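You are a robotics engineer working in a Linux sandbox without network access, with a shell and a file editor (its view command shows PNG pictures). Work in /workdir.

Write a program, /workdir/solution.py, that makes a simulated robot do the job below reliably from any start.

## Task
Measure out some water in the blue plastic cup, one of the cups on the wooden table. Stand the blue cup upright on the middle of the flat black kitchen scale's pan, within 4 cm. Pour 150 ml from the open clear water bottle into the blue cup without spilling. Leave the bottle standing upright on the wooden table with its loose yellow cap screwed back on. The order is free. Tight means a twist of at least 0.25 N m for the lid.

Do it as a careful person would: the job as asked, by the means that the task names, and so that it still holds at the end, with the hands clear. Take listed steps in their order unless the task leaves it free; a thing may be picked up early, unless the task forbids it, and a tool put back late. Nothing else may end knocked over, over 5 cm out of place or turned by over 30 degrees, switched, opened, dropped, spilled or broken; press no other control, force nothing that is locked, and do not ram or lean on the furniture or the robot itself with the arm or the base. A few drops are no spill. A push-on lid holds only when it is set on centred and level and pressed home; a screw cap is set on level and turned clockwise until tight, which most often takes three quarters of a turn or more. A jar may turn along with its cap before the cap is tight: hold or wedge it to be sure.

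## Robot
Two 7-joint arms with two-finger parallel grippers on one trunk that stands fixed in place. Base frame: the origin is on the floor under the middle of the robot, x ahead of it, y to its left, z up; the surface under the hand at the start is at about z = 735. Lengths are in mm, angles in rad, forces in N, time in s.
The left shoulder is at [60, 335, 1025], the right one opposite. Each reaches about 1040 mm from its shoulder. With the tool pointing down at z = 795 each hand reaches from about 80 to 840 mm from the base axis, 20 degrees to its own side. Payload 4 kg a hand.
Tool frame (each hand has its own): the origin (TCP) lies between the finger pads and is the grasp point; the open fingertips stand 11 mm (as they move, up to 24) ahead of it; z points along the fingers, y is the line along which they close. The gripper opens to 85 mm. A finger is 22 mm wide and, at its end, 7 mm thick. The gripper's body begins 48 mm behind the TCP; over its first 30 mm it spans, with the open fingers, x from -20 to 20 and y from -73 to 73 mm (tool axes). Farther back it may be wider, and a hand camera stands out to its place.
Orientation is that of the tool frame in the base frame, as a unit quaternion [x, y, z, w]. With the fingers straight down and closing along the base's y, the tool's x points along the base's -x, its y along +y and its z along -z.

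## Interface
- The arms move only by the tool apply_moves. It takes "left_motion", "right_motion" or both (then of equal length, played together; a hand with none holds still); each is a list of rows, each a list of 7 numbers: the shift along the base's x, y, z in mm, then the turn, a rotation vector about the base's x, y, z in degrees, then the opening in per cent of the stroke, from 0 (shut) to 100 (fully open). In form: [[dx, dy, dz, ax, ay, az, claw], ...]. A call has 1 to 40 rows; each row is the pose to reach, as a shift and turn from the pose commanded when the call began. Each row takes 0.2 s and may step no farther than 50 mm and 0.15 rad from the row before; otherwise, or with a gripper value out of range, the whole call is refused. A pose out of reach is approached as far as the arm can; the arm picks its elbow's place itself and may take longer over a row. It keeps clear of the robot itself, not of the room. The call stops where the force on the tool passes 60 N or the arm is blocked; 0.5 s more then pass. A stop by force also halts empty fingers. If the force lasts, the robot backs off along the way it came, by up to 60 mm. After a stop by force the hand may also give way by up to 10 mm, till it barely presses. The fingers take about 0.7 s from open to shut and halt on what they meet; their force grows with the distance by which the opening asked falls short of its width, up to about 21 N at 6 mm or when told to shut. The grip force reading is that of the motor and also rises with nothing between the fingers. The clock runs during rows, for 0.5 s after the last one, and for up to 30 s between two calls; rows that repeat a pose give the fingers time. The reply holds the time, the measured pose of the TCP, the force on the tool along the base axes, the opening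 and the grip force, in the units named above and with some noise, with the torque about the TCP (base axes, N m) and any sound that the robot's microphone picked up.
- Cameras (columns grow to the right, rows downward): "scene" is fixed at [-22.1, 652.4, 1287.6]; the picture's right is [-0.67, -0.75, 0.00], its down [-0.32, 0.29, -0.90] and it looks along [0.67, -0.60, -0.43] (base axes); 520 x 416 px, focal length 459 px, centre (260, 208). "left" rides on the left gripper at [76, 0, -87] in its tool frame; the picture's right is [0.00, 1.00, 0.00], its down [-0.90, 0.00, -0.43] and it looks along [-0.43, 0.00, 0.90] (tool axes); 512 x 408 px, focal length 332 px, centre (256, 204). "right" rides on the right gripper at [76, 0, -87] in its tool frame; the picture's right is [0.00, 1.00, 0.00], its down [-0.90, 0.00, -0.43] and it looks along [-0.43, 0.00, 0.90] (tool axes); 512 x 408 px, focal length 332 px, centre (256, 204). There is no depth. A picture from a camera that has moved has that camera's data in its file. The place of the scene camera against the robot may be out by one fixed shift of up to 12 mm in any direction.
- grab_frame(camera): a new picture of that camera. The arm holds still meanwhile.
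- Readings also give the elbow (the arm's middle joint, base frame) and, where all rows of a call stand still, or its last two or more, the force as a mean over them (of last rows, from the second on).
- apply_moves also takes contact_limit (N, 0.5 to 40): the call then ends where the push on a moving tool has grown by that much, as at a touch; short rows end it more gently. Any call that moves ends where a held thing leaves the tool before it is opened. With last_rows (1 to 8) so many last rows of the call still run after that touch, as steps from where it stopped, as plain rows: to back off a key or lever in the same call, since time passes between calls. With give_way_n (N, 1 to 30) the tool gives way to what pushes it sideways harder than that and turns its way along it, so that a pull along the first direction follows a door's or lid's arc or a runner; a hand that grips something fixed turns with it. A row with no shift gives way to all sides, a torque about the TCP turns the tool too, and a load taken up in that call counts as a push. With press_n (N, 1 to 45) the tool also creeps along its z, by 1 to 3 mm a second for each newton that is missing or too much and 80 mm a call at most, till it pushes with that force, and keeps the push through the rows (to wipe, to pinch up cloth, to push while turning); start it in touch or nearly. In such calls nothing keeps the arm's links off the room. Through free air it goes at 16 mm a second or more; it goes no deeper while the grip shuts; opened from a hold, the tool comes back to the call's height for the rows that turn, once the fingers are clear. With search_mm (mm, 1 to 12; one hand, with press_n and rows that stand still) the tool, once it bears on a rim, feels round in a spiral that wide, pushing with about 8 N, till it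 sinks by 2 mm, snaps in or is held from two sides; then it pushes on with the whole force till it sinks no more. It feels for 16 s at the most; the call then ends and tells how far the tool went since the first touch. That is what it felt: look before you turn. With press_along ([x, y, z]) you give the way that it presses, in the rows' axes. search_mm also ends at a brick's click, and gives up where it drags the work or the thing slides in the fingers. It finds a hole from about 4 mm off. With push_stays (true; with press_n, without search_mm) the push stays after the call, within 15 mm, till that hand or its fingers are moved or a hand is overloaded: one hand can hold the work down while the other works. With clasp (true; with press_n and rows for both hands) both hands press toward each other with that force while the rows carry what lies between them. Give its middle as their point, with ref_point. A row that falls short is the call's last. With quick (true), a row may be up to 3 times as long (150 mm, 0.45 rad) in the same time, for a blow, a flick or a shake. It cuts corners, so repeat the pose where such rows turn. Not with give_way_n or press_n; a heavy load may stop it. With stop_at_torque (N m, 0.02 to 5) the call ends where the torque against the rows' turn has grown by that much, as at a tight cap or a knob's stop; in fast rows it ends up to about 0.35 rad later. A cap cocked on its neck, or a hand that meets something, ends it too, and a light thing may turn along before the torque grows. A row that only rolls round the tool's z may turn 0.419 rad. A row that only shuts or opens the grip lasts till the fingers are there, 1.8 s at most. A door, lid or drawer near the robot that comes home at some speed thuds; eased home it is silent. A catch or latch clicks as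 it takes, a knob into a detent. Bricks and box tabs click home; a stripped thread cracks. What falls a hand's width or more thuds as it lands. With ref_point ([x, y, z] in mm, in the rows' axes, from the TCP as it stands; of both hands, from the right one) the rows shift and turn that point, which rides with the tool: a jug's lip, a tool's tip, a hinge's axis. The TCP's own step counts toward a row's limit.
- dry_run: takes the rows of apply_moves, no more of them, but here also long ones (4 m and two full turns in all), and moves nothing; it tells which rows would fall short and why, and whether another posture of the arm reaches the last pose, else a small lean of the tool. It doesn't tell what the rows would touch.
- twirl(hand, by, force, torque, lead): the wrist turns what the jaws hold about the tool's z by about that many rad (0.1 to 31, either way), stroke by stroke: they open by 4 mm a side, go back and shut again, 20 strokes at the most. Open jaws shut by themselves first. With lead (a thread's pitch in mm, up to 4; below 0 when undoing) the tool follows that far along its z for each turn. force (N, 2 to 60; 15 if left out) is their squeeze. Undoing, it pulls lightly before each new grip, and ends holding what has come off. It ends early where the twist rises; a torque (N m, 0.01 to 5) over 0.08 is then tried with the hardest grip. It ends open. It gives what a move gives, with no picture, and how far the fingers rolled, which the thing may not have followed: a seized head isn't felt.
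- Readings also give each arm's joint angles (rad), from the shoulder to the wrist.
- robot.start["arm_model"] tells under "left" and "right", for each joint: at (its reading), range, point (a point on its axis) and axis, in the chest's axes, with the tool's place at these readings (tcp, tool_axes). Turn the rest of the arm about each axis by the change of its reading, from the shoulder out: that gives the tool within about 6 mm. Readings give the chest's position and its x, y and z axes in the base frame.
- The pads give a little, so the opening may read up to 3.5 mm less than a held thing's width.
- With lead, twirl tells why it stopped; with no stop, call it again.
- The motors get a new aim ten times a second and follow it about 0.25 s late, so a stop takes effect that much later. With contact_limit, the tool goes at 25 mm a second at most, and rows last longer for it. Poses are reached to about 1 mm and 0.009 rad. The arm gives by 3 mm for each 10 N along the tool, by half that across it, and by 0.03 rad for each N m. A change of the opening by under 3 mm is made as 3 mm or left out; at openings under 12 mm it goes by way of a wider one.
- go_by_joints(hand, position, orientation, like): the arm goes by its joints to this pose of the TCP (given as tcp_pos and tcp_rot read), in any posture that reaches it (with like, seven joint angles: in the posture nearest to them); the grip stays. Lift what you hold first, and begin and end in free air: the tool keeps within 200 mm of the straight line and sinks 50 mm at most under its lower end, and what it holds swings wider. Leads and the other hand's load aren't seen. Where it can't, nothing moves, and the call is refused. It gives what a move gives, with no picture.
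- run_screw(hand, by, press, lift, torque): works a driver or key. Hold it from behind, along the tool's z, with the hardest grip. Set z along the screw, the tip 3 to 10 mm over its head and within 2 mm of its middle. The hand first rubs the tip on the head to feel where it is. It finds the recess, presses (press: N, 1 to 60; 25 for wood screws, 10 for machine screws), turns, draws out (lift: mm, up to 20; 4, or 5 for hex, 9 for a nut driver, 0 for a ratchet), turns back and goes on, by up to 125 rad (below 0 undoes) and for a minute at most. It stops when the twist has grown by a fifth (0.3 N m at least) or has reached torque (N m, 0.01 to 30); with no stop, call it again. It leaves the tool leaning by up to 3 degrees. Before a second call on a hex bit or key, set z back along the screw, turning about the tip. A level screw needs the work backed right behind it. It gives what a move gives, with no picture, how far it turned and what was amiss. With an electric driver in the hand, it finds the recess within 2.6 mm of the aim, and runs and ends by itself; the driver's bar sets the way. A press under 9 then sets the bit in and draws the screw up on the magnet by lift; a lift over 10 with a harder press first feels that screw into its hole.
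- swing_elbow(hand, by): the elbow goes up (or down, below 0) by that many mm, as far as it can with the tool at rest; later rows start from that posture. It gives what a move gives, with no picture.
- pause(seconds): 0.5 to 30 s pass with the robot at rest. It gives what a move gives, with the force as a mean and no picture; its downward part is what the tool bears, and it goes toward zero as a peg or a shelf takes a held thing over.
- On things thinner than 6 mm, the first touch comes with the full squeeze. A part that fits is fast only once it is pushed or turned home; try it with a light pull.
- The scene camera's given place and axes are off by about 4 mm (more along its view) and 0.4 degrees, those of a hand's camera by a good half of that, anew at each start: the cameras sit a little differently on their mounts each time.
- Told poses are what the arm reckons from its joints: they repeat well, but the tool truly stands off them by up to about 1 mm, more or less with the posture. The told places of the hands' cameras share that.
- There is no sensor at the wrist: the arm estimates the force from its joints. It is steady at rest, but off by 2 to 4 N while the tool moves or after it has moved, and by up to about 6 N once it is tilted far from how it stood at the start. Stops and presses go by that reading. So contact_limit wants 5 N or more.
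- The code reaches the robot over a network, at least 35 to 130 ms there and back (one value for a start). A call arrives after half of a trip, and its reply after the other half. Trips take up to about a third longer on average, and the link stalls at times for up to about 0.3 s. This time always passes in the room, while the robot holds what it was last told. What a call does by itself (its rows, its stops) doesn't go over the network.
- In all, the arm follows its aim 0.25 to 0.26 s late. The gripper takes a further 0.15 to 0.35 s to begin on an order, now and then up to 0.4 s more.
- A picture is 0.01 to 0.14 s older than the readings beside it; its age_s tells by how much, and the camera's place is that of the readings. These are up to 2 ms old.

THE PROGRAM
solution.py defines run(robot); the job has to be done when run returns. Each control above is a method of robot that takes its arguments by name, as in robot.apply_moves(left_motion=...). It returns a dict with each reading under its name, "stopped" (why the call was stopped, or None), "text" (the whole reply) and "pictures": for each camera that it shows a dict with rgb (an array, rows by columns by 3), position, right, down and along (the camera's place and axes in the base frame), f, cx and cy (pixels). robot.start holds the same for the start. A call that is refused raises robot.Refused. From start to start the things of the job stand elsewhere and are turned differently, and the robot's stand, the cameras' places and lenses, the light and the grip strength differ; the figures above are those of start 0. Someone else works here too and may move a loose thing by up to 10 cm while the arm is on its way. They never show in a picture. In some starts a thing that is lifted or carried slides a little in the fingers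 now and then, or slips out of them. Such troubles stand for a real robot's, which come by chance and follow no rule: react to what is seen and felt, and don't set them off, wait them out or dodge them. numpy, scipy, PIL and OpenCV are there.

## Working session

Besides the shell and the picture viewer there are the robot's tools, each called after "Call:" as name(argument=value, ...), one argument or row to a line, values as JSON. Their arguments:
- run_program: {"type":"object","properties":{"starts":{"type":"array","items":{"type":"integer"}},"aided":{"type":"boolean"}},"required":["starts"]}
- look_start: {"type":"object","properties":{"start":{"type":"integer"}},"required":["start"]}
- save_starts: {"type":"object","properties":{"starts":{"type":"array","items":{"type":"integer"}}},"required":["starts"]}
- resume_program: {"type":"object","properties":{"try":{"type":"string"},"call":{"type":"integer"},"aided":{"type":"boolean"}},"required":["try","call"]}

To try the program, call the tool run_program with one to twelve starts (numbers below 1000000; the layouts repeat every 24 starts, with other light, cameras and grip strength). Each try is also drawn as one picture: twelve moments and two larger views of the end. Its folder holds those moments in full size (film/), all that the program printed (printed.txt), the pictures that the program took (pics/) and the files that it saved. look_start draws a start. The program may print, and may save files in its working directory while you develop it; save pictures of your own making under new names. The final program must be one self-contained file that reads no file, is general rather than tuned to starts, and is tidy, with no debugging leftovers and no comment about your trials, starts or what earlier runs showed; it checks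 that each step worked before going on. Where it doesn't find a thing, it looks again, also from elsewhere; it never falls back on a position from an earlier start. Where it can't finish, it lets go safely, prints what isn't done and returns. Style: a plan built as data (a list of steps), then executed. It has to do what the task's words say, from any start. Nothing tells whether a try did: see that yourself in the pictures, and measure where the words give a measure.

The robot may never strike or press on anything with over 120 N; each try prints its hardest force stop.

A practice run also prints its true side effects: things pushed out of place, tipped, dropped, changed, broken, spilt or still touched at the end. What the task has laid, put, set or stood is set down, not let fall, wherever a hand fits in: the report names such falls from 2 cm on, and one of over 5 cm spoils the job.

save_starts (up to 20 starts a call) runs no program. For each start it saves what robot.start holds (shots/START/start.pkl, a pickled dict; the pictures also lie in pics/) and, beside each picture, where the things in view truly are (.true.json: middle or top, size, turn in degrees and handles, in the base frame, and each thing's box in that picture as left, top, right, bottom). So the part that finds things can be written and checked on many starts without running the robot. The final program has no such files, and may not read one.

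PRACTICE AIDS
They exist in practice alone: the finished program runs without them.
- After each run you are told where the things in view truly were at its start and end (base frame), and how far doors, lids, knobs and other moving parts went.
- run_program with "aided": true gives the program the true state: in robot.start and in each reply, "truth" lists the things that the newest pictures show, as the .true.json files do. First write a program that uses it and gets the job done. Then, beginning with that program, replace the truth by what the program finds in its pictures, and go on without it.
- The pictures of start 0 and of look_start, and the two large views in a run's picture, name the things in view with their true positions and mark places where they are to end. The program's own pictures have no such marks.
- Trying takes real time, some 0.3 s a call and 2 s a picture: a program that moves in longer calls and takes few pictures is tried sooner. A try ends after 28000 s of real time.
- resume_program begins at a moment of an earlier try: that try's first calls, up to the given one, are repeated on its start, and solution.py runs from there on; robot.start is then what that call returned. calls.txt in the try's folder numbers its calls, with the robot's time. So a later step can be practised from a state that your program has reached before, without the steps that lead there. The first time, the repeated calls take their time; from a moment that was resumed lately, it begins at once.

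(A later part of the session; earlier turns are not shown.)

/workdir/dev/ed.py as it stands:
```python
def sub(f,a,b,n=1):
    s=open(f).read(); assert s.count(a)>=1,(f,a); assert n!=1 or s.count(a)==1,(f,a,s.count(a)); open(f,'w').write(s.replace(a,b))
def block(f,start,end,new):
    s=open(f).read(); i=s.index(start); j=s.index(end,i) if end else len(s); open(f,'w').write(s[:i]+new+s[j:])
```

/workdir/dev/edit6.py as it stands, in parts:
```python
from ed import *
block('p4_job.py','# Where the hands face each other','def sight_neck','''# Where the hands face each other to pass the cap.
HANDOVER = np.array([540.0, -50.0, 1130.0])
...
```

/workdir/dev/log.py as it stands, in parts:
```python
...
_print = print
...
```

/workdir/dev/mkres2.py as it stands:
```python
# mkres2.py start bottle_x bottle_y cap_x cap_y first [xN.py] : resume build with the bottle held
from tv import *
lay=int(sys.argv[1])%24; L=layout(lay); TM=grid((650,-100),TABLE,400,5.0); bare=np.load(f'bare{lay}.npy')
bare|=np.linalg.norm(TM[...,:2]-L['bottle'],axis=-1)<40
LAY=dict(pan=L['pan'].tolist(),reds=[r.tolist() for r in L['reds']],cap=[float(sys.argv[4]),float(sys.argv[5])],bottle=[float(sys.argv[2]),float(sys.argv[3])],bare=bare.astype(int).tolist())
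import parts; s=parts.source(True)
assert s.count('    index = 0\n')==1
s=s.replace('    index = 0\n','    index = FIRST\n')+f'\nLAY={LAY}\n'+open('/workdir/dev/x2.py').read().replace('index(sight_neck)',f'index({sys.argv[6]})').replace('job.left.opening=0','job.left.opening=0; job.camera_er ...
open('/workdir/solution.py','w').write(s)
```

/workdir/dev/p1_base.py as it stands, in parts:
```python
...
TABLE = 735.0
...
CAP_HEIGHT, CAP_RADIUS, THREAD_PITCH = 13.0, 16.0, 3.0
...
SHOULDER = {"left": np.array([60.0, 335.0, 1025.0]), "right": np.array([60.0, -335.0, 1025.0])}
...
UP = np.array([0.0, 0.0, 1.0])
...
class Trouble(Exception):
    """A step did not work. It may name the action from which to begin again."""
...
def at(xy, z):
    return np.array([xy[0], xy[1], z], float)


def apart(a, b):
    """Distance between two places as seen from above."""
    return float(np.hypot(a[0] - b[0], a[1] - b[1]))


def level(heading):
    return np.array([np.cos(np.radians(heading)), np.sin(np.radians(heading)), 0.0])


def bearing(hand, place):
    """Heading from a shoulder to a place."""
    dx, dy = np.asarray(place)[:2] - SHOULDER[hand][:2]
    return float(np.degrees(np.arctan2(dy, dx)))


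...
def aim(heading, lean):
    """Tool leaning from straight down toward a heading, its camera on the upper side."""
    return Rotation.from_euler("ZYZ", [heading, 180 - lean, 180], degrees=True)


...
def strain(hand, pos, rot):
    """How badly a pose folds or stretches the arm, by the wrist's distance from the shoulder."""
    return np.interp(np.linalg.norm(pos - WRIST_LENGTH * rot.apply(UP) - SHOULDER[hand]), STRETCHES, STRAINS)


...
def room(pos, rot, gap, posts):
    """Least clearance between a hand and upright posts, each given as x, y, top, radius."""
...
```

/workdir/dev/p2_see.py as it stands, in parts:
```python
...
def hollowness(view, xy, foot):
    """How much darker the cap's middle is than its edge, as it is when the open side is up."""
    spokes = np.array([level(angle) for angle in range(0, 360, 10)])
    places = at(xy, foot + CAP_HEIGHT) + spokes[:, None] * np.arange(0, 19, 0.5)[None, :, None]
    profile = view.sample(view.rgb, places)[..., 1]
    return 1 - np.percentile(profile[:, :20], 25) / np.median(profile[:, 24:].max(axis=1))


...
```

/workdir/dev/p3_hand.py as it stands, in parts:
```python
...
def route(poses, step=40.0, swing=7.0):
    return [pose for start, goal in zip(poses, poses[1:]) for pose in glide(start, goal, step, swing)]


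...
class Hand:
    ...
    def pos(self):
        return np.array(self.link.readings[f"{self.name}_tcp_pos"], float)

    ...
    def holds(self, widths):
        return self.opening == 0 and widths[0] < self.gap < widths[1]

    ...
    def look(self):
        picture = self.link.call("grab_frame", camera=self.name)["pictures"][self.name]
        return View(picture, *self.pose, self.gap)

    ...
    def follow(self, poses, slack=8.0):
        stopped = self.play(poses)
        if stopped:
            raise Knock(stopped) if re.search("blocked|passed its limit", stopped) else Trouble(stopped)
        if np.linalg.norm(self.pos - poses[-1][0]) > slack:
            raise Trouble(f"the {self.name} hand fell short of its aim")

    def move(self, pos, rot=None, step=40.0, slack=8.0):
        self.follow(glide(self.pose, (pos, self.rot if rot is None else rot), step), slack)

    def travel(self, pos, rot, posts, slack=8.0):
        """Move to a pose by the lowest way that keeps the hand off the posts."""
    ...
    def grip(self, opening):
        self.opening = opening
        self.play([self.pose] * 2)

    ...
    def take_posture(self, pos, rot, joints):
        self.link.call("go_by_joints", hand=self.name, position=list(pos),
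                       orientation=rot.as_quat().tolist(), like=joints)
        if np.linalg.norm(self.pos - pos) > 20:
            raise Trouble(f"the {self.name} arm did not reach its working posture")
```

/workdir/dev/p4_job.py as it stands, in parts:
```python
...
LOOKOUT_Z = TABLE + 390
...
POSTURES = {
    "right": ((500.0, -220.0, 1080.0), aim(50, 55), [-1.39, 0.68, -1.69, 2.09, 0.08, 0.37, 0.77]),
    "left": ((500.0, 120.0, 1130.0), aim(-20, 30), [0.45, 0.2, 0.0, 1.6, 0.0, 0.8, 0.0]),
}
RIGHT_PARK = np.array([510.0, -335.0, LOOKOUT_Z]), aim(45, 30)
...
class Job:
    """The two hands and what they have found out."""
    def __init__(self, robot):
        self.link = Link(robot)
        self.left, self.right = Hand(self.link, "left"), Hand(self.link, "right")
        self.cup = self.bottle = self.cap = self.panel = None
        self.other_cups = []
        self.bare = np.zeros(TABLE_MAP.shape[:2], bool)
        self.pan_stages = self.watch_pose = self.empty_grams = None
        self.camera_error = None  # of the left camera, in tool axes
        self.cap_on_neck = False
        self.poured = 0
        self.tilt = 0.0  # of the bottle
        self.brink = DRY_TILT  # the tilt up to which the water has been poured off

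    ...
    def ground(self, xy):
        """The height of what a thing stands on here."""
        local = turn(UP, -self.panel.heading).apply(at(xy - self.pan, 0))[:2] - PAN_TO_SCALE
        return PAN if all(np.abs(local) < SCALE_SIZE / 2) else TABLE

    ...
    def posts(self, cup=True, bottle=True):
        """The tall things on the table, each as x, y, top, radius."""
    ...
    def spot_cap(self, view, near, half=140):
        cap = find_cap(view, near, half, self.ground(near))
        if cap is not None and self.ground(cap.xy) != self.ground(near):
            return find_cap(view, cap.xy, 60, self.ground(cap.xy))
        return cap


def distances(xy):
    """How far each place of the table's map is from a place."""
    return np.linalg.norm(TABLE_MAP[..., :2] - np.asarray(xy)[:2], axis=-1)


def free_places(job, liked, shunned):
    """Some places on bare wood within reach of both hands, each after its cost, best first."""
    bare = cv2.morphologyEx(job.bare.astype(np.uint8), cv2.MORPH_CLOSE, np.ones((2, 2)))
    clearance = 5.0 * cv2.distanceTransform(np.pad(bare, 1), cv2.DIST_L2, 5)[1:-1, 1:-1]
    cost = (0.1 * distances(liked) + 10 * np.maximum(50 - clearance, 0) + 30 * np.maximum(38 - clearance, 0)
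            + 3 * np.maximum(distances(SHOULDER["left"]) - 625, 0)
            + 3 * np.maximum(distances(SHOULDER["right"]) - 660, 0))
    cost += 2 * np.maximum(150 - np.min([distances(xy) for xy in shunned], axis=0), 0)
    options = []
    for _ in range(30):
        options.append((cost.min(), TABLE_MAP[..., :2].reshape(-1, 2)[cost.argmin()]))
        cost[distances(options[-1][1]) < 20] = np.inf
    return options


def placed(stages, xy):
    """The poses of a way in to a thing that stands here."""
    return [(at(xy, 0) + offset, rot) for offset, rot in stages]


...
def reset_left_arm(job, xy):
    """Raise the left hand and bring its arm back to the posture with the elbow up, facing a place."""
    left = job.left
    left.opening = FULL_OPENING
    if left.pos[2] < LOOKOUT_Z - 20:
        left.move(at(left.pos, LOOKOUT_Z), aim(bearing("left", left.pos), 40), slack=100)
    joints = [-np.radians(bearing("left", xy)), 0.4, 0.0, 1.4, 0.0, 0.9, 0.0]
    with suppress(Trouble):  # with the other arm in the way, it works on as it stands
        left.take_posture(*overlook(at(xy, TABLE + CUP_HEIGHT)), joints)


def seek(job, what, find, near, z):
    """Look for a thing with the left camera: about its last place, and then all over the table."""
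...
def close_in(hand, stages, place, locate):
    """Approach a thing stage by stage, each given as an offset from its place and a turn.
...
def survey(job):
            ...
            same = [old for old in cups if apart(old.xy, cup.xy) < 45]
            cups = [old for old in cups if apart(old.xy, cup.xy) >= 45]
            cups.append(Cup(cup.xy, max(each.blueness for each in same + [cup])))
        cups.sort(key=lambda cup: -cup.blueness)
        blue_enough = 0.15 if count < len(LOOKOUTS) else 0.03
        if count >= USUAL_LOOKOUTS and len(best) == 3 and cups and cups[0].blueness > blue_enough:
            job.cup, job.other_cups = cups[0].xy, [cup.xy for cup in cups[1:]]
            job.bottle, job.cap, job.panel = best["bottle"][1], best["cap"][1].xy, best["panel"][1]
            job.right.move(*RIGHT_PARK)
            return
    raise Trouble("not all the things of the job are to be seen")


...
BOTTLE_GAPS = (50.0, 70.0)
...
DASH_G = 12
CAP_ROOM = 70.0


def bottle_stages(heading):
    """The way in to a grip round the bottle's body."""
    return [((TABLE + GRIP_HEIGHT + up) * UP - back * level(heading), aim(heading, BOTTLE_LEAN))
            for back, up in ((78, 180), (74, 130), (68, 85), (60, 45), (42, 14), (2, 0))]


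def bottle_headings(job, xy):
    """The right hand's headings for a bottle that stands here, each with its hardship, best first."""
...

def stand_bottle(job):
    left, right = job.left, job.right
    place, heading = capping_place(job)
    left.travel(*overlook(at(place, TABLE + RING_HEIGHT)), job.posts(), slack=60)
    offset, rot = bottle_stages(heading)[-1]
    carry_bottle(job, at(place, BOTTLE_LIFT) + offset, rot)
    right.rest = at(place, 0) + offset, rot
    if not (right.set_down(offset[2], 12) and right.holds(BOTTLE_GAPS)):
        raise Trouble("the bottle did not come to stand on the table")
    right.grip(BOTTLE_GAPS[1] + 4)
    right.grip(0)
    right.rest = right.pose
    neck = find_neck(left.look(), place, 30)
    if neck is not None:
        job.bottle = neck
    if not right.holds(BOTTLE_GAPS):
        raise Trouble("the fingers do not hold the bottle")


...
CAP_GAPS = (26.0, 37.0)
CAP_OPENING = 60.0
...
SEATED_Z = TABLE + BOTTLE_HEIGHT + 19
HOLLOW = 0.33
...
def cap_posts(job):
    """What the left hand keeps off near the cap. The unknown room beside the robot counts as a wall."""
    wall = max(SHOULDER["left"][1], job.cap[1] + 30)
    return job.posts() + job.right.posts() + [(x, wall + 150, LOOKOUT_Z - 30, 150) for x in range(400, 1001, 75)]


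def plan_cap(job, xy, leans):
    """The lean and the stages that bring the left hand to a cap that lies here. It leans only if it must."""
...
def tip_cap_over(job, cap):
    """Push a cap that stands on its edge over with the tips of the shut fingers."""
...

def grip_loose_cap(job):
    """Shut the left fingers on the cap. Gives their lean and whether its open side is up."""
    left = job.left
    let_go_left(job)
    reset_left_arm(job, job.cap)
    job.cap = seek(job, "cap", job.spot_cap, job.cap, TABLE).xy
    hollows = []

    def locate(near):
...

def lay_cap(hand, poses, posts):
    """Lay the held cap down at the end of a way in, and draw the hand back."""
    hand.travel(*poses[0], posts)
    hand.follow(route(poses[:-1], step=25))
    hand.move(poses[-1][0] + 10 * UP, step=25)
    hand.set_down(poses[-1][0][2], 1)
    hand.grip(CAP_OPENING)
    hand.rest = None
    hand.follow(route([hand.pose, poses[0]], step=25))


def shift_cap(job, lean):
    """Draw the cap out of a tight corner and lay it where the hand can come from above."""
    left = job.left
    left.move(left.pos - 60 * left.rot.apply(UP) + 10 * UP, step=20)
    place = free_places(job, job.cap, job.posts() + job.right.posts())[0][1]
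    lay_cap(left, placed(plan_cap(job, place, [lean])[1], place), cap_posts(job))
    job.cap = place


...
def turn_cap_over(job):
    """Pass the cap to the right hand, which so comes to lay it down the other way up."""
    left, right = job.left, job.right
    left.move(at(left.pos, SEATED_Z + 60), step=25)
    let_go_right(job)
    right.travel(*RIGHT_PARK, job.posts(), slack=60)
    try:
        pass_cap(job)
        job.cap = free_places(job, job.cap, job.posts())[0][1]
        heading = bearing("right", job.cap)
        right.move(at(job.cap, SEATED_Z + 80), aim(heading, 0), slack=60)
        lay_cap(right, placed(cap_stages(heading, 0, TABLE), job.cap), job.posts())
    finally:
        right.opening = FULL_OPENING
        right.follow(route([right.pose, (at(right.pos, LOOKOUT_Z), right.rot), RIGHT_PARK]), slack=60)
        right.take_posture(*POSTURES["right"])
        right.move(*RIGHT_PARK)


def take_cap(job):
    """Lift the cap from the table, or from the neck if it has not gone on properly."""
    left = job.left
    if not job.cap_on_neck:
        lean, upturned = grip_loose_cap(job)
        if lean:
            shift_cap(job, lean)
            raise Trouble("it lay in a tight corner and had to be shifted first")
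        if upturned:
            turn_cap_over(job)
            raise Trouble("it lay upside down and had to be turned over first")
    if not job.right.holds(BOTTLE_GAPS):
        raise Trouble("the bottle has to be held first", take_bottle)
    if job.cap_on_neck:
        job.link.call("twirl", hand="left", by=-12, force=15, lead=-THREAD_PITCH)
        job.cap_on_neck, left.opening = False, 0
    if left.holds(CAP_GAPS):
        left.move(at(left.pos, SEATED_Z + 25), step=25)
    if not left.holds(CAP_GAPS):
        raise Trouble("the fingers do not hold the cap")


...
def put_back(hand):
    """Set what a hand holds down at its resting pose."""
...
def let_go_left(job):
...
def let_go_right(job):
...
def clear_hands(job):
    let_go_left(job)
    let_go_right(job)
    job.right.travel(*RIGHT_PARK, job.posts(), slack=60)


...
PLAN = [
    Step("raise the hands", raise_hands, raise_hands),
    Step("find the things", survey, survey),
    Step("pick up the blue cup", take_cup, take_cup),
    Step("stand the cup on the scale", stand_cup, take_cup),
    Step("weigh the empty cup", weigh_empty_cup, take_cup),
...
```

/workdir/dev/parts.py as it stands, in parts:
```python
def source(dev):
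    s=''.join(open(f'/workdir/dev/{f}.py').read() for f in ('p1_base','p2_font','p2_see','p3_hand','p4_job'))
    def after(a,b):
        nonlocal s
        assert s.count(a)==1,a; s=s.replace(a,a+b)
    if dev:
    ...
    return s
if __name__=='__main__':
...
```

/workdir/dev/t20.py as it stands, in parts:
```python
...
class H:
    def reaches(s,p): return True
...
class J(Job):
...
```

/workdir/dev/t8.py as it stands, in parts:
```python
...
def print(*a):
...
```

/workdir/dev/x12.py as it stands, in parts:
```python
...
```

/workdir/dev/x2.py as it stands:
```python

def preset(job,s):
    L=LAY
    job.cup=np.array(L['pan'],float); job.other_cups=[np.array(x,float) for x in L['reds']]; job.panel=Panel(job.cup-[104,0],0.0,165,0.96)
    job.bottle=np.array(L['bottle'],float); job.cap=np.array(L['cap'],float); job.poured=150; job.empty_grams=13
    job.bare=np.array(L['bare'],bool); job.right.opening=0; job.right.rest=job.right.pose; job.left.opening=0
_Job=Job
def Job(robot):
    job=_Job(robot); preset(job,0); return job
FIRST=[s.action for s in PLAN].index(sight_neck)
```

```bash
cd /workdir/runs/038_start118; grep -v " look \| dry " log.txt | sed 's/F \[[^]]*\]//' | cut -c1-190 | sed -n '11,44p'
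```

```text
18 apply L 7  t 293.7 [519.5, 6.1, 789.6] gap 31.2  q [ 0.8  0.9  0.4  1.4 -0.4  0.9 -2. ] e [ 282   87 1288]  
19 apply L 15  t 297.3 [519.6, 5.8, 1027.3] gap 31.2  q [ 0.9  0.7  0.5  1.  -0.3  1.5 -2.2] e [ 236  139 1356]  
20 apply R 2  t 298.9 [484.4, -121.1, 815.6] gap 84.8  q [-1.   1.6 -1.2  2.1  0.6  0.1  1.3] e [ 294 -680 1012]  
21 apply R 15  t 302.4 [465.8, -193.5, 1005.7] gap 84.8  q [-1.2  1.3 -1.6  2.1  0.3  0.5  1.1] e [ 189 -714 1139]  
22 apply R 11  t 305.2 [509.3, -335.2, 1125.0] gap 84.8  q [-1.3  0.5 -1.6  1.6  0.2  1.1  0.6] e [  96 -525 1396]  
23 apply L 40  t 314.3 [529.0, -2.3, 1130.1] gap 31.2  q [ 0.2  0.4  0.1  1.9 -1.6  1.1  2.1] e [ 204  307 1419]  
24 apply L 7  t 316.3 [539.9, -49.7, 1129.2] gap 31.2  q [ 0.1  0.7 -0.   1.7 -1.7  1.5  2.4] e [ 321  299 1354]  
25 apply R 20  t 320.8 [539.9, -170.2, 1129.5] gap 60.0  q [-0.9  1.2 -1.4  1.6 -0.5  1.   0.2] e [ 282 -651 1183]  
26 apply R 13  t 324.0 [540.1, -86.4, 1130.4] gap 60.0  q [-0.8  1.2 -1.4  1.7 -0.6  0.8  0.3] e [ 323 -618 1182]  
27 apply R 2  t 325.5 [540.2, -86.6, 1130.6] gap 31.5  q [-0.8  1.2 -1.4  1.7 -0.6  0.8  0.3] e [ 323 -618 1182]  
28 apply L 2  t 326.9 [539.9, -49.5, 1129.6] gap 60.0  q [ 0.1  0.7 -0.   1.7 -1.7  1.5  2.4] e [ 321  299 1353]  
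29 apply R 9  t 329.2 [540.4, -170.8, 1130.0] gap 31.5  q [-0.9  1.2 -1.4  1.6 -0.5  1.   0.2] e [ 282 -652 1180]  
30 apply L 24  t 334.8 [330.4, 229.8, 1169.7] gap 60.0  q [-0.5 -0.4 -0.6  1.7 -0.2  1.4 -0.1] e [ -86  254 1412]  
31 apply R 22  t 339.8 [510.0, 109.6, 1046.6] gap 31.5  q [ 0.6  0.9 -0.7  0.5  0.5  1.8 -0.2] e [ 334 -142 1283]  
32 apply R 6  t 341.6 [510.2, 110.3, 894.6] gap 31.5  q [ 0.5  1.  -0.7  0.9  0.6  1.4 -0.3] e [ 364 -161 1262]  
33 apply R 8  t 343.7 [509.9, 109.9, 790.6] gap 31.5  q [ 0.5  1.1 -0.6  1.1  0.6  1.2 -0.3] e [ 387 -152 1221]  
34 apply R 2  t 344.7 [509.8, 109.9, 769.6] gap 31.5  q [ 0.5  1.1 -0.6  1.1  0.6  1.1 -0.3] e [ 391 -149 1212]  
35 apply R 3 {'contact_limit': 6} t 345.8 [510.3, 110.5, 760.8] gap 31.5  q [ 0.5  1.1 -0.6  1.1  0.6  1.1 -0.3] e [ 392 -147 1207]  
36 apply R 2  t 347.3 [510.0, 110.0, 759.5] gap 60.5  q [ 0.5  1.1 -0.6  1.1  0.6  1.1 -0.4] e [ 393 -147 1207]  
37 apply R 9  t 349.6 [509.3, 110.4, 895.3] gap 60.5  q [ 0.5  1.  -0.7  0.9  0.6  1.4 -0.3] e [ 366 -162 1260]  
38 apply R 26  t 351.7 [510.1, 109.9, 1089.6] gap 85.2  q [ 0.7  1.  -0.6  0.1  0.6  2.  -0. ] e [ 325  -96 1253]  
Could not the right hand fell short of its aim
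39 go_by_joints REFUSED it found no way there; nothing moved
40 apply L 10  t 353.5 [451.6, 153.2, 1146.2] gap 85.2  q [-0.5  0.1 -1.   1.5  0.2  1.2 -0.3] e [  92  355 1444]  
Could not the left hand fell short of its aim
41 go_by_joints REFUSED it found no way there; nothing moved
42 apply L 5  t 354.3 [451.6, 153.1, 1146.3] gap 85.2  q [-0.5  0.1 -1.   1.5  0.2  1.2 -0.3] e [  91  355 1444]  
Could not the left hand fell short of its aim
43 go_by_joints REFUSED it found no way there; nothing moved
44 apply L 5  t 355.1 [451.6, 153.1, 1146.3] gap 85.2  q [-0.5  0.1 -1.   1.5  0.2  1.2 -0.3] e [  91  355 1444]  
Could not the left hand fell short of its aim
45 go_by_joints REFUSED it found no way there; nothing moved
46 apply L 5  t 356.1 [451.6, 153.1, 1146.4] gap 85.2  q [-0.5  0.1 -1.   1.5  0.2  1.2 -0.3] e [  91  355 1444]  
Could not the left hand fell short of its aim
```

```bash
cd /workdir/dev; cat > edit7.py <<'EOF'
from ed import *
sub('p4_job.py','''        right.follow(route([right.pose, (at(right.pos, LOOKOUT_Z), right.rot), RIGHT_PARK]), slack=60)
        right.take_posture(*POSTURES["right"])
        right.move(*RIGHT_PARK)
''','''        right.move(at(right.pos, max(right.pos[2], SEATED_Z + 60)), slack=60)
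        right.move(*RIGHT_PARK, slack=60)
        with suppress(Trouble):
            right.take_posture(*POSTURES["right"])
''')
sub('p4_job.py','''        right.move(at(job.cap, SEATED_Z + 80), aim(heading, 0), slack=60)
''','''        right.move(at(job.cap, SEATED_Z + 60), aim(heading, 0), slack=60)
''')
sub('p4_job.py','''    left = job.left
    let_go_left(job)
    reset_left_arm(job, job.cap)
''','''    left = job.left
    if job.right.holds(BOTTLE_GAPS):
        let_go_left(job)
    else:
        clear_hands(job)
    reset_left_arm(job, job.cap)
''')
EOF
python3 edit7.py; python3 mkres2.py 118 485 -119 530 20 take_cap x12.py
```

```text
(no output)
```

Call:
resume_program(
  try="035_start118",
  call=270,
  aided=true,
)

```text
start 118: the program ran to its end; ended at 720 s after 245 calls; force stops 0; side effects: none; picture: runs/039_start118/film.png
truly, at the start (base frame, mm): blue plastic cup middle [710.0, 254.0, 795.0], turned 95.0 degrees; kitchen scale pan top [788.0, -70.0, 753.0], turned -90.0 degrees; water bottle middle [545.0, -182.0, 841.0], turned 122.0 degrees; wooden table extension top [714.0, -210.0, 735.0], turned -90.0 degrees; emergency stop button middle [575.0, 538.0, 1090.0], slid to 0.0 (shut 0.0, open 8.0); enable button middle [505.0, 524.0, 853.0], slid to -0.0 (shut 0.0, open 4.0); round file middle [434.0, -264.0, 747.0], turned -78.0 degrees; solder spool middle [398.0, 613.0, 750.0], turned -90.0 degrees; cup marked SCREWS middle [490.0, -480.0, 795.0], turned -90.0 degrees; cabinet mains switch middle [510.0, 523.0, 762.0], turned to 10.0 degrees (shut -10.0, open 10.0); sponge middle [670.0, -230.0, 751.0]
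truly, at the end (base frame, mm): blue plastic cup middle [792.0, -72.0, 813.0], turned 31.0 degrees; water bottle middle [485.0, -119.0, 841.0], turned 137.0 degrees; wooden table extension top [714.0, -210.0, 735.0], turned -90.0 degrees; round file middle [434.0, -264.0, 747.0], turned -78.0 degrees; sponge middle [670.0, -230.0, 751.0]; kitchen scale tare button middle [684.0, -125.0, 754.0], slid to -0.0 (shut 0.0, open 2.0); cup marked SCREWS middle [490.0, -480.0, 795.0], turned -90.0 degrees; emergency stop button middle [575.0, 538.0, 1090.0], slid to 0.0 (shut 0.0, open 8.0); circuit board middle [660.0, -400.0, 741.0], turned -90.0 degrees; angle bracket middle [448.0, 60.0, 750.0], turned -65.0 degrees
truly, parts that move: emergency stop button slides from 0 (shut) to 8 (open) mm: 0 at the start, 0 to 0 on the way, 0 at the end; enable button slides from 0 (shut) to 4 (open) mm: -0 at the start, -0 to -0 on the way, -0 at the end; cabinet mains switch turns from -10 (shut) to 10 (open) degrees: 10 at the start, 10 to 10 on the way, 10 at the end; kitchen scale tare button slides from 0 (shut) to 2 (open) mm: -0 at the start, -0 to -0 on the way, -0 at the end
gripped [519.   7.] 0 True
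Could not
stopped in row 8 (left hand): the held thing left the tool; the commanded pose is now the 
gripped [522.  29.] 0 True
Could not
stopped in row 19 (left hand): the held thing left the tool; the commanded pose is now the
gripped [524.  31.] 0 True
Could not
stopped in row 22 (left hand): the held thing left the tool; the commanded pose is now the
gripped [501.  98.] 0 True
turned 466.6
gripped [512. 112.] 0 False
Could not
stopped in row 1 (left hand): the held thing left the tool; the commanded pose is now the 
gripped [521.  97.] 0 False
turned 561.2
gripped [510. 113.] 0 True
turned 642.1
gripped [511. 117.] 0 False
turned 719.7
```

```bash
cd /workdir/dev; cat > x13.py <<'EOF'
_cp=capping_place
def capping_place(job):
    real=job.cap; 
    if not hasattr(job,'once'): job.once=1; job.cap=np.array([500.,-30.])
    r=_cp(job); job.cap=real; _print('place',r); return r
EOF
python3 mkres2.py 118 485 -119 550 20 take_bottle x13.py
```

```text
(no output)
```

Call:
resume_program(
  try="035_start118",
  call=210,
  aided=true,
)

```text
start 118: the program ran to its end; ended at 529 s after 313 calls; force stops 0; side effects: none; picture: runs/040_start118/film.png
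truly, at the start (base frame, mm): blue plastic cup middle [710.0, 254.0, 795.0], turned 95.0 degrees; kitchen scale pan top [788.0, -70.0, 753.0], turned -90.0 degrees; water bottle middle [545.0, -182.0, 841.0], turned 122.0 degrees; wooden table extension top [714.0, -210.0, 735.0], turned -90.0 degrees; emergency stop button middle [575.0, 538.0, 1090.0], slid to 0.0 (shut 0.0, open 8.0); enable button middle [505.0, 524.0, 853.0], slid to -0.0 (shut 0.0, open 4.0); round file middle [434.0, -264.0, 747.0], turned -78.0 degrees; solder spool middle [398.0, 613.0, 750.0], turned -90.0 degrees; cup marked SCREWS middle [490.0, -480.0, 795.0], turned -90.0 degrees; cabinet mains switch middle [510.0, 523.0, 762.0], turned to 10.0 degrees (shut -10.0, open 10.0); sponge middle [670.0, -230.0, 751.0]
truly, at the end (base frame, mm): blue plastic cup middle [792.0, -72.0, 813.0], turned 31.0 degrees; water bottle middle [454.0, 205.0, 841.0], turned 107.0 degrees; wooden table extension top [714.0, -210.0, 735.0], turned -90.0 degrees; angle bracket middle [450.0, 60.0, 750.0], turned -65.0 degrees; lid middle [446.0, -9.0, 741.0], turned -80.0 degrees; cup marked SPARE middle [664.0, 101.0, 795.0], turned -88.0 degrees; enable button middle [505.0, 524.0, 853.0], slid to -0.0 (shut 0.0, open 4.0); round file middle [434.0, -264.0, 747.0], turned -78.0 degrees; kitchen scale tare button middle [684.0, -125.0, 754.0], slid to -0.0 (shut 0.0, open 2.0); emergency stop button middle [575.0, 538.0, 1090.0], slid to 0.0 (shut 0.0, open 8.0)
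truly, parts that move: emergency stop button slides from 0 (shut) to 8 (open) mm: 0 at the start, 0 to 0 on the way, 0 at the end; enable button slides from 0 (shut) to 4 (open) mm: -0 at the start, -0 to -0 on the way, -0 at the end; cabinet mains switch turns from -10 (shut) to 10 (open) degrees: 10 at the start, 10 to 10 on the way, 10 at the end; kitchen scale tare button slides from 0 (shut) to 2 (open) mm: -0 at the start, -0 to -0 on the way, -0 at the end
place (array([445., 200.]), 70)
Could not pick up the cap: stopped in row 8 (left hand): the held thing left the tool; the commanded pose is now the measured one
Could not pick up the cap: stopped in row 11 (left hand): the held thing left the tool; the commanded pose is now the measured one
Could not pick up the cap: it lay upside down and had to be turned over first
Could not pick up the cap: the bottle has to be held first
place (array([455., 205.]), 45)
Could not pick up the cap: the left hand fell short of its aim
Could not pick up the cap: the left hand fell short of its aim
Could not pick up the cap: the left hand fell short of its aim
Could not pick up the cap: the left hand fell short of its aim
Could not pick up the cap: the left hand fell short of its aim
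Could not pick up the cap: the left hand fell short of its aim
Could not pick up the cap: the left hand fell short of its aim
Could not pick up the cap: the left hand fell short of its aim
Could not pick up the cap: the left hand fell short of its aim
Could not pick up the cap: the left hand fell short of its aim
Could not pick up the cap: the left hand fell short of its aim
Could not pick up the cap: the left hand fell short of its aim
Not done: pick up the cap; set the cap on the bottle; screw the cap tight; take the hands away; check the result
```

```bash
cd /workdir/runs/040_start118; grep -n "lid \[\|^Could\|SPARE\|leant\|touch" log.txt | sed 's/\[blue[^]]*\] [0-9]*\]//; s/\[kitch[^]]*\] None\]//' | cut -c1-150 | head -40; n=$(grep -n "fell short" log.txt | head -1 | cut -d: -f1); sed -n "$((n-9)),$((n+12))p" log.txt | sed 's/F \[[^]]*\]//' | cut -c1-230
```

```text
8:7 look left    [water [485.0, -119.0, 841.0] 0] [lid [550.0, 20.0, 741.0] 0]
79:Could not pick up the cap: stopped in row 8 (left hand): the held thing left the tool; the commanded pose is now the measured one
86:78 look left  [lid [559.0, 26.0, 741.0] 0]
100:Could not pick up the cap: stopped in row 11 (left hand): the held thing left the tool; the commanded pose is now the measured one
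107:97 look left  [lid [566.0, 54.0, 741.0] 180]
142:Could not pick up the cap: it lay upside down and had to be turned over first
147:135 look left  [water [445.0, 199.0, 841.0] 0] [lid [445.0, -10.0, 741.0] 0]
160:Could not pick up the cap: the bottle has to be held first
168:154 look left  [lid [446.0, -9.0, 741.0] 0]
221:Could not pick up the cap: the left hand fell short of its aim
233:Could not pick up the cap: the left hand fell short of its aim
245:Could not pick up the cap: the left hand fell short of its aim
257:Could not pick up the cap: the left hand fell short of its aim
269:Could not pick up the cap: the left hand fell short of its aim
281:Could not pick up the cap: the left hand fell short of its aim
293:Could not pick up the cap: the left hand fell short of its aim
305:Could not pick up the cap: the left hand fell short of its aim
317:Could not pick up the cap: the left hand fell short of its aim
329:Could not pick up the cap: the left hand fell short of its aim
341:Could not pick up the cap: the left hand fell short of its aim
353:Could not pick up the cap: the left hand fell short of its aim
193 apply L 10  t 472.6 [476.5, -35.9, 1124.2] gap 85.2  q [ 0.8  0.4  0.2  1.2 -0.1  1.3  0.1] e [ 172  215 1414]  
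194 look left 
195 dry left hand would fall short: row 1, 2, 3, 4 (row 1: the arm would meet the other arm; short by 233.0 mm and 0.262 rad; another posture of the arm reaches the last pose)
196 dry left hand would fall short: row 1, 2, 3, 4 (row 1: the arm would meet the other arm; short by 233.0 mm and 0.367 rad; another posture of the arm reaches the last pose)
197 dry left hand would fall short: row 1, 2, 3, 4 (row 1: the arm would meet the other arm; short by 233.0 mm and 0.367 rad; another posture of the arm reaches the last pose)
198 dry left hand would fall short: row 1, 2, 3, 4 (row 1: the arm would meet the other arm; short by 233.0 mm and 0.593 rad; another posture of the arm reaches the last pose)
199 dry left hand would fall short: row 1, 2, 3, 4 (row 1: the arm would meet the other arm; short by 233.0 mm and 0.593 rad; another posture of the arm reaches the last pose)
200 dry left hand would fall short: row 1, 2, 3, 4 (row 1: the arm would meet the other arm; short by 233.0 mm and 0.82 rad; another posture of the arm reaches the last pose)
201 apply L 9  t 474.6 [476.5, -35.6, 1124.5] gap 60.5  q [ 0.8  0.4  0.2  1.2 -0.1  1.3  0.1] e [ 173  214 1413]  
Could not pick up the cap: the left hand fell short of its aim
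== pick up the cap
202 go_by L 0  t 475.8 [479.7, -36.8, 1124.9] gap 60.5  q [ 0.7  0.5  0.   1.  -0.   1.5  0. ] e [ 208  209 1400]  
203 apply L 2  t 476.8 [478.0, -35.3, 1125.8] gap 85.2  q [ 0.7  0.4 -0.   1.1 -0.   1.3  0. ] e [ 186  228 1413]  
204 look left 
205 dry left hand would fall short: row 1, 2, 3, 4 (row 1: the arm would meet the other arm; short by 234.0 mm and 0.262 rad; another posture of the arm reaches the last pose)
206 dry left hand would fall short: row 1, 2, 3, 4 (row 1: the arm would meet the other arm; short by 234.0 mm and 0.367 rad; another posture of the arm reaches the last pose)
207 dry left hand would fall short: row 1, 2, 3, 4 (row 1: the arm would meet the other arm; short by 234.0 mm and 0.367 rad; another posture of the arm reaches the last pose)
208 dry left hand would fall short: row 1, 2, 3, 4 (row 1: the arm would meet the other arm; short by 234.0 mm and 0.593 rad; another posture of the arm reaches the last pose)
209 dry left hand would fall short: row 1, 2, 3, 4 (row 1: the arm would meet the other arm; short by 234.0 mm and 0.576 rad; another posture of the arm reaches the last pose)
210 dry left hand would fall short: row 1, 2, 3, 4 (row 1: the arm would meet the other arm; short by 233.0 mm and 0.838 rad; another posture of the arm reaches the last pose)
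211 apply L 9  t 478.7 [477.5, -35.5, 1124.6] gap 60.5  q [ 0.7  0.4 -0.   1.2  0.   1.3  0. ] e [ 185  229 1414]  
Could not pick up the cap: the left hand fell short of its aim
```

View /workdir/runs/040_start118/film.png

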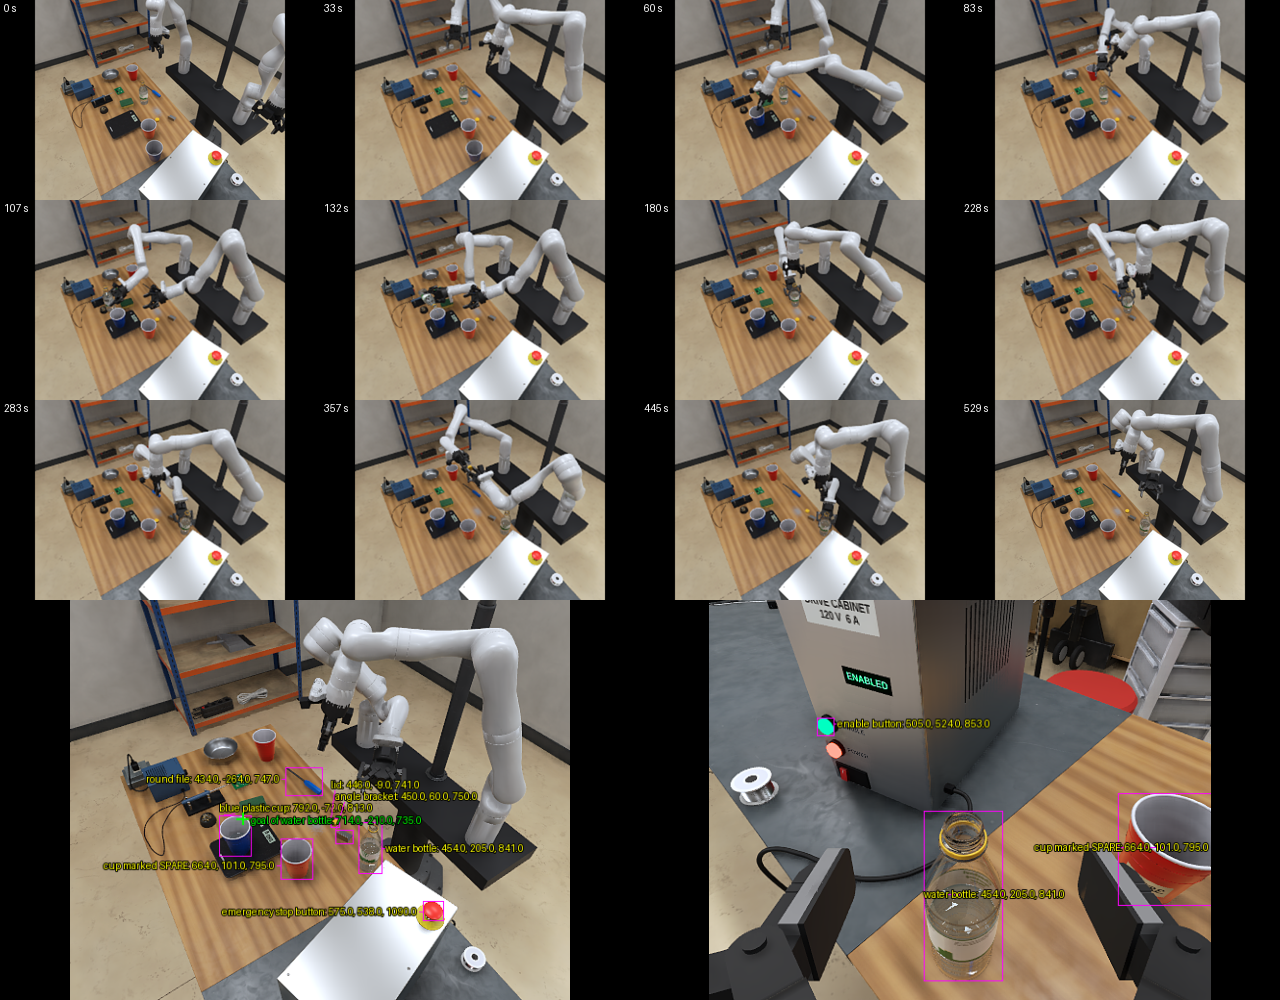

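```bash
cd /workdir/dev; cat > edit8.py <<'EOF'
from ed import *
old=open('p4_v5.txt').read()
def part(a,b): i=old.index(a); return old[i:old.index(b,i)]
block('p4_job.py','def free_places','def placed',part('def free_places','def placed'))
block('p4_job.py','def capping_place','def stand_bottle','''def capping_place(job):
    """Bare wood on which both hands have room to work on the bottle, and the right hand's heading there."""
    options = []
    for cost, xy in free_places(job, job.pan, job.other_cups + [job.cup, job.cap]):
        effort, heading = bottle_headings(job, xy)[0]
        options.append((cost + effort, xy, heading))
    return min(options, key=lambda option: option[0])[1:]


''')
sub('p4_job.py','CAP_ROOM = 70.0\n','')
sub('p4_job.py','''    place, heading = capping_place(job)
''','''    place, heading = job.capping = job.capping or capping_place(job)
''')
sub('p4_job.py','''        self.cap_on_neck = False
''','''        self.capping = None  # the bottle's place and the right hand's heading while the cap goes on
        self.cap_crowded = self.cap_on_neck = False
''')
sub('p4_job.py','''            job.right.move(*RIGHT_PARK)
            return
''','''            job.bare |= distances(job.cap) < CAP_RADIUS + 10
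            job.right.move(*RIGHT_PARK)
            return
''')
block('p4_job.py','def grip_loose_cap','def lay_cap','''def hover_over_cap(job):
    """Bring the open left hand to the start of a way in to the cap. Gives its lean and that way."""
    left, right = job.left, job.right
    reset_left_arm(job, job.cap)
    job.cap = seek(job, "cap", job.spot_cap, job.cap, TABLE).xy
    lean, stages = plan_cap(job, job.cap, (0, 35, 55))
    poses = placed(stages, job.cap)
    if right.holds(BOTTLE_GAPS) and (min(room(*pose, CAP_OPENING, right.posts()) for pose in poses) < 0
                                     or not left.reaches(poses)):
        raise Trouble("the hand that holds the bottle is in the way")
    left.opening = CAP_OPENING
    left.travel(*poses[0], cap_posts(job))
    return lean, stages


def grip_loose_cap(job):
    """Shut the left fingers on the cap. Gives their lean and whether its open side is up."""
    left = job.left
    hollows = []

    def locate(near):
        view = left.look()
        cap = job.spot_cap(view, near)
        if cap is None or cap.axis is not None:
            return None
        hollows.append(hollowness(view, cap.xy, job.ground(cap.xy)))
        return cap.xy

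    let_go_left(job)
    if job.cap_crowded or not job.right.holds(BOTTLE_GAPS):
        left.move(*POSTURES["left"][:2], slack=200)
        clear_hands(job)
    try:
        lean, stages = hover_over_cap(job)
    except Trouble:
        job.cap_crowded |= job.right.holds(BOTTLE_GAPS)
        raise
    cap = job.spot_cap(left.look(), job.cap, 25)
    if cap is not None and cap.axis is not None:
        tip_cap_over(job, cap)
        raise Trouble("it stood on its edge and had to be tipped over first")
    job.cap, arrived = close_in(left, stages, job.cap, locate)
    if not arrived:
        raise Trouble("it has moved")
    left.grip(0)
    left.rest = left.pose
    if not left.holds(CAP_GAPS):
        raise Trouble("the fingers do not hold the cap")
    return lean, np.median(hollows[-3:]) > HOLLOW


def cap_place(job):
    """Bare wood for the cap, beyond the bottle as seen from the hand that holds it."""
    place, heading = job.capping
    return free_places(job, place + 150 * level(heading)[:2], job.posts())[0][1]


''')
sub('p4_job.py','''    place = free_places(job, job.cap, job.posts() + job.right.posts())[0][1]
''','''    place = cap_place(job)
''')
sub('p4_job.py','''        job.cap = free_places(job, job.cap, job.posts())[0][1]
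''','''        job.cap = cap_place(job)
''')
sub('p4_job.py','''        if lean:
            shift_cap(job, lean)
            raise Trouble("it lay in a tight corner and had to be shifted first")
        if upturned:
            turn_cap_over(job)
            raise Trouble("it lay upside down and had to be turned over first")
''','''        crowded, job.cap_crowded = job.cap_crowded, False
        if upturned and not lean:
            turn_cap_over(job)
            raise Trouble("it lay upside down and had to be turned over first")
        if lean or crowded:
            shift_cap(job, lean)
            raise Trouble("it lay in a tight corner and had to be shifted first")
''')
sub('x2.py','job.left.opening=0','job.left.opening=0; job.capping=(job.bottle.copy(),bottle_headings(job,job.bottle)[0][1]); job.bare|=distances(L["home"])<26')
sub('mkres2.py',"LAY=dict(","LAY=dict(home=L['cap'].tolist(),")
EOF
python3 edit8.py; cat > t21.py <<'EOF'
import sys; sys.argv=['x','p4_job.py']
exec(open('t20.py').read().split("if __name__")[0])
for lay in range(24):
    job=J(lay); job.bare|=distances(job.cap)<26; home=job.cap
    job.capping=capping_place(job); job.bottle=job.capping[0]; job.right.pose=placed(bottle_stages(job.capping[1]),job.bottle)[-1]
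    out=f'{lay} {job.capping}'
    for job.cap in (home,cap_place(job)):
        lean,st=plan_cap(job,job.cap,(0,35,55)); P=placed(st,job.cap)
        h=np.degrees(np.arctan2(*st[0][1].apply([1,0,0])[1::-1]))-bearing('left',job.cap)
        out+=f' | {job.cap} lean {lean} sw {h:.0f} room {min(room(*p,60,job.right.posts()) for p in P):.0f} {min(room(*p,60,job.posts()) for p in P):.0f}'
    print(out,'R',round(strain('right',at(job.cap,SEATED_Z+60),aim(0,0))),round(apart(job.cap,SHOULDER['right'])))
EOF
python3 t21.py
```

```text
0 (array([535., -70.]), 65) | [600.  70.] lean 0 sw -120 room 44 31 | [570.  80.] lean 0 sw 0 room 55 46 R 27 658
1 (array([ 485., -120.]), 75) | [550.  20.] lean 0 sw 15 room 57 27 | [525.  40.] lean 0 sw 0 room 73 36 R 0 597
2 (array([525., -80.]), 70) | [550.  70.] lean 0 sw -105 room 39 31 | [525.  80.] lean 0 sw 0 room 60 40 R 0 623
3 (array([525., -80.]), 70) | [550.  70.] lean 0 sw -105 room 39 31 | [530.  80.] lean 0 sw -15 room 68 26 R 0 627
4 (array([525., -80.]), 90) | [500.  70.] lean 0 sw 15 room 57 27 | [470.  95.] lean 0 sw 0 room 91 38 R 0 594
5 (array([ 475., -130.]), 70) | [500.  20.] lean 0 sw 15 room 54 25 | [460. 105.] lean 0 sw -15 room 136 26 R 0 595
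6 (array([525., -80.]), 70) | [550.  70.] lean 0 sw -105 room 39 31 | [525.  85.] lean 0 sw 0 room 65 40 R 0 627
7 (array([ 480., -120.]), 75) | [550.  20.] lean 0 sw 15 room 58 27 | [525.  30.] lean 0 sw 0 room 66 37 R 0 591
8 (array([ 485., -120.]), 75) | [550.  20.] lean 0 sw 15 room 57 27 | [520.  40.] lean 0 sw 0 room 71 41 R 0 593
9 (array([ 475., -130.]), 70) | [500.  20.] lean 0 sw 15 room 54 25 | [470.  40.] lean 0 sw 0 room 74 38 R 0 556
10 (array([ 480., -120.]), 75) | [550.  20.] lean 0 sw 15 room 58 27 | [525.  35.] lean 0 sw 0 room 71 36 R 0 594
11 (array([ 475., -130.]), 70) | [500.  20.] lean 0 sw 15 room 54 25 | [475.  30.] lean 0 sw 0 room 64 35 R 0 553
12 (array([565., -30.]), 65) | [600. 120.] lean 0 sw -120 room 44 35 | [475.  95.] lean 0 sw 15 room 49 35 R 0 598
13 (array([525., -80.]), 70) | [550.  70.] lean 0 sw -105 room 39 31 | [525.  85.] lean 0 sw 0 room 65 40 R 0 627
14 (array([525., -80.]), 70) | [550.  70.] lean 0 sw -105 room 39 31 | [435.  40.] lean 0 sw 15 room 37 26 R 0 530
15 (array([525., -80.]), 70) | [550.  70.] lean 0 sw -105 room 39 31 | [525.  85.] lean 0 sw 0 room 65 40 R 0 627
16 (array([ 475., -130.]), 70) | [500.  20.] lean 0 sw 15 room 54 25 | [475.  30.] lean 0 sw 0 room 64 35 R 0 553
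17 (array([ 475., -130.]), 70) | [500.  20.] lean 0 sw 15 room 54 25 | [475.  35.] lean 0 sw 0 room 69 34 R 0 556
18 (array([ 485., -120.]), 75) | [550.  20.] lean 0 sw 15 room 57 27 | [525.  30.] lean 0 sw 0 room 64 37 R 0 591
19 (array([ 475., -130.]), 70) | [500.  20.] lean 0 sw 15 room 54 25 | [475.  35.] lean 0 sw 0 room 69 34 R 0 556
20 (array([570., -15.]), 60) | [500. 120.] lean 0 sw -90 room 34 44 | [475. 135.] lean 0 sw 0 room 55 37 R 0 627
21 (array([565., -30.]), 65) | [550. 120.] lean 0 sw -90 room 26 26 | [445.  95.] lean 0 sw 0 room 32 34 R 0 577
22 (array([ 485., -120.]), 75) | [550.  20.] lean 0 sw 15 room 57 27 | [510. 110.] lean 0 sw -30 room 129 40 R 0 633
23 (array([ 475., -130.]), 70) | [500.  20.] lean 0 sw 15 room 54 25 | [470.  40.] lean 0 sw 0 room 74 38 R 0 556
```

```bash
cd /workdir/dev; grep go_by ../runs/035_start120/calls.txt | tail -3; cat > x14.py <<'EOF'
def run(robot):
    job=Job(robot); left=job.left; acts=[s.action for s in PLAN]
    def go(first,last):
        i=acts.index(first); n=0
        while i<=acts.index(last):
            print('==',PLAN[i].name)
            try: PLAN[i].action(job); i+=1
            except Trouble as t:
                print('Could not '+str(t)[:70]); n+=1; i=acts.index(t.fallback or PLAN[i].fallback)
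                if n>12: return False
        return True
    if not go(take_cap,take_cap): return
    for off in ((35,-65),(-75,10),(62,20)):
        _print('offset',off,job.link.readings['t'])
        let_go_right(job); job.right.travel(*RIGHT_PARK,job.posts(),slack=60)
        xy=job.bottle+off*np.array([1.35,1.35]); 
        lean,st=plan_cap(job,xy,[0]); lay_cap(left,placed(st,xy),cap_posts(job)); job.cap=xy
        if not go(take_bottle,take_cap): return
    go(seat_cap,check_result)
EOF
python3 mkres2.py 120 537 -68 600 70 take_cap x14.py
```

```text
219 185.5 s go_by_joints
227 208.6 s go_by_joints
252 280.2 s go_by_joints
```

Call:
resume_program(
  try="035_start120",
  call=226,
  aided=true,
)

```text
start 120: the program crashed; ended at 240 s after 23 calls; force stops 0; side effects: water/cap is still touched; picture: runs/041_start120/film.png
truly, at the start (base frame, mm): blue plastic cup middle [861.0, 275.0, 795.0], turned 162.0 degrees; kitchen scale pan top [838.0, -20.0, 753.0], turned -90.0 degrees; water bottle middle [523.0, 6.0, 841.0], turned -110.0 degrees; wooden table extension top [764.0, -160.0, 735.0], turned -90.0 degrees; round file middle [484.0, -214.0, 747.0], turned -78.0 degrees; enable button middle [555.0, 574.0, 853.0], slid to -0.0 (shut 0.0, open 4.0); angle bracket middle [500.0, 110.0, 750.0], turned -65.0 degrees; cup marked SPARE middle [710.0, 150.0, 795.0], turned -90.0 degrees; lid middle [600.0, 70.0, 741.0], turned -90.0 degrees
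truly, at the end (base frame, mm): blue plastic cup middle [841.0, -20.0, 813.0], turned 110.0 degrees; kitchen scale pan top [838.0, -20.0, 753.0], turned -90.0 degrees; water bottle middle [537.0, -68.0, 841.0], turned -115.0 degrees; wooden table extension top [764.0, -160.0, 735.0], turned -90.0 degrees; lid middle [587.0, -102.0, 972.0], turned -11.0 degrees; round file middle [484.0, -214.0, 747.0], turned -78.0 degrees; kitchen scale tare button middle [734.0, -75.0, 754.0], slid to -0.0 (shut 0.0, open 2.0); sponge middle [720.0, -180.0, 751.0]; angle bracket middle [500.0, 110.0, 750.0], turned -65.0 degrees; cup marked SPARE middle [710.0, 150.0, 795.0], turned -90.0 degrees; cup marked SCREWS middle [540.0, -430.0, 795.0], turned -90.0 degrees; kitchen scale middle [820.0, -20.0, 744.0], turned -90.0 degrees; circuit board middle [710.0, -350.0, 741.0], turned -90.0 degrees; brass wool tip cleaner middle [890.0, -215.0, 750.0], turned -90.0 degrees; soldering iron middle [853.0, -310.0, 784.0], turned -90.0 degrees; iron rest middle [870.0, -310.0, 763.0], turned -90.0 degrees
truly, parts that move: enable button slides from 0 (shut) to 4 (open) mm: -0 at the start, -0 to -0 on the way, -0 at the end; kitchen scale tare button slides from 0 (shut) to 2 (open) mm: -0 at the start, -0 to -0 on the way, -0 at the end; cabinet mains switch turns from -10 (shut) to 10 (open) degrees: 10 at the start, 10 to 10 on the way, 10 at the end
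offset (35, -65) 228.2
Traceback (most recent call last):
  File "solution.py", line 1555, in run
    _run(_Proxy(robot))
    ~~~~^^^^^^^^^^^^^^^
  File "solution.py", line 1509, in run
    lean,st=plan_cap(job,xy,[0]); lay_cap(left,placed(st,xy),cap_posts(job)); job.cap=xy
                                  ~~~~~~~^^^^^^^^^^^^^^^^^^^^^^^^^^^^^^^^^^^
  File "solution.py", line 1272, in lay_cap
    hand.travel(*poses[0], posts)
    ~~~~~~~~~~~^^^^^^^^^^^^^^^^^^
  File "solution.py", line 558, in travel
    self.follow(max(routes, key=lambda poses: min(least_room(poses), wanted)), slack)
    ~~~~~~~~~~~^^^^^^^^^^^^^^^^^^^^^^^^^^^^^^^^^^^^^^^^^^^^^^^^^^^^^^^^^^^^^^^^^^^^^^
  File "solution.py", line 542, in follow
    raise Trouble(f"the {self.name} hand fell short of its aim")
<run_path>.Trouble: the left hand fell short of its aim
```

```bash
cd /workdir/dev; sed -i 's/for off in ((35,-65),(-75,10),(62,20)):/for off in ((-85,15),(75,-45),(35,-110)):/; s/off\*np.array(\[1.35,1.35\])/off/; s/plan_cap(job,xy,\[0\])/plan_cap(job,xy,[0] if off[0]<0 else [0,35])/' x14.py
python3 - <<'EOF'
s=open('/workdir/dev/x14.py').read()
s=s.replace("lean,st=plan_cap(job,xy,[0] if off[0]<0 else [0,35]); lay_cap(left,placed(st,xy),cap_posts(job)); job.cap=xy",
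"""put_back(left); left.grip(60); left.rest=None; let_go_left(job)
        lean=0 if off[0]<0 else 35
        _,st=plan_cap(job,job.cap,[lean]); left.opening=60; left.travel(*placed(st,job.cap)[0],cap_posts(job)); left.follow(route(placed(st,job.cap),step=25)); left.grip(0); left.move(left.pos+60*UP)
        _,st=plan_cap(job,xy,[lean]); left.move(at(left.pos,1000)); left.move(at(placed(st,xy)[0][0],1000),st[0][1],slack=60); lay_cap(left,placed(st,xy),cap_posts(job)); job.cap=xy""")
open('/workdir/dev/x14.py','w').write(s)
EOF
python3 mkres2.py 120 537 -68 600 70 take_cap x14.py
```

```text
(no output)
```

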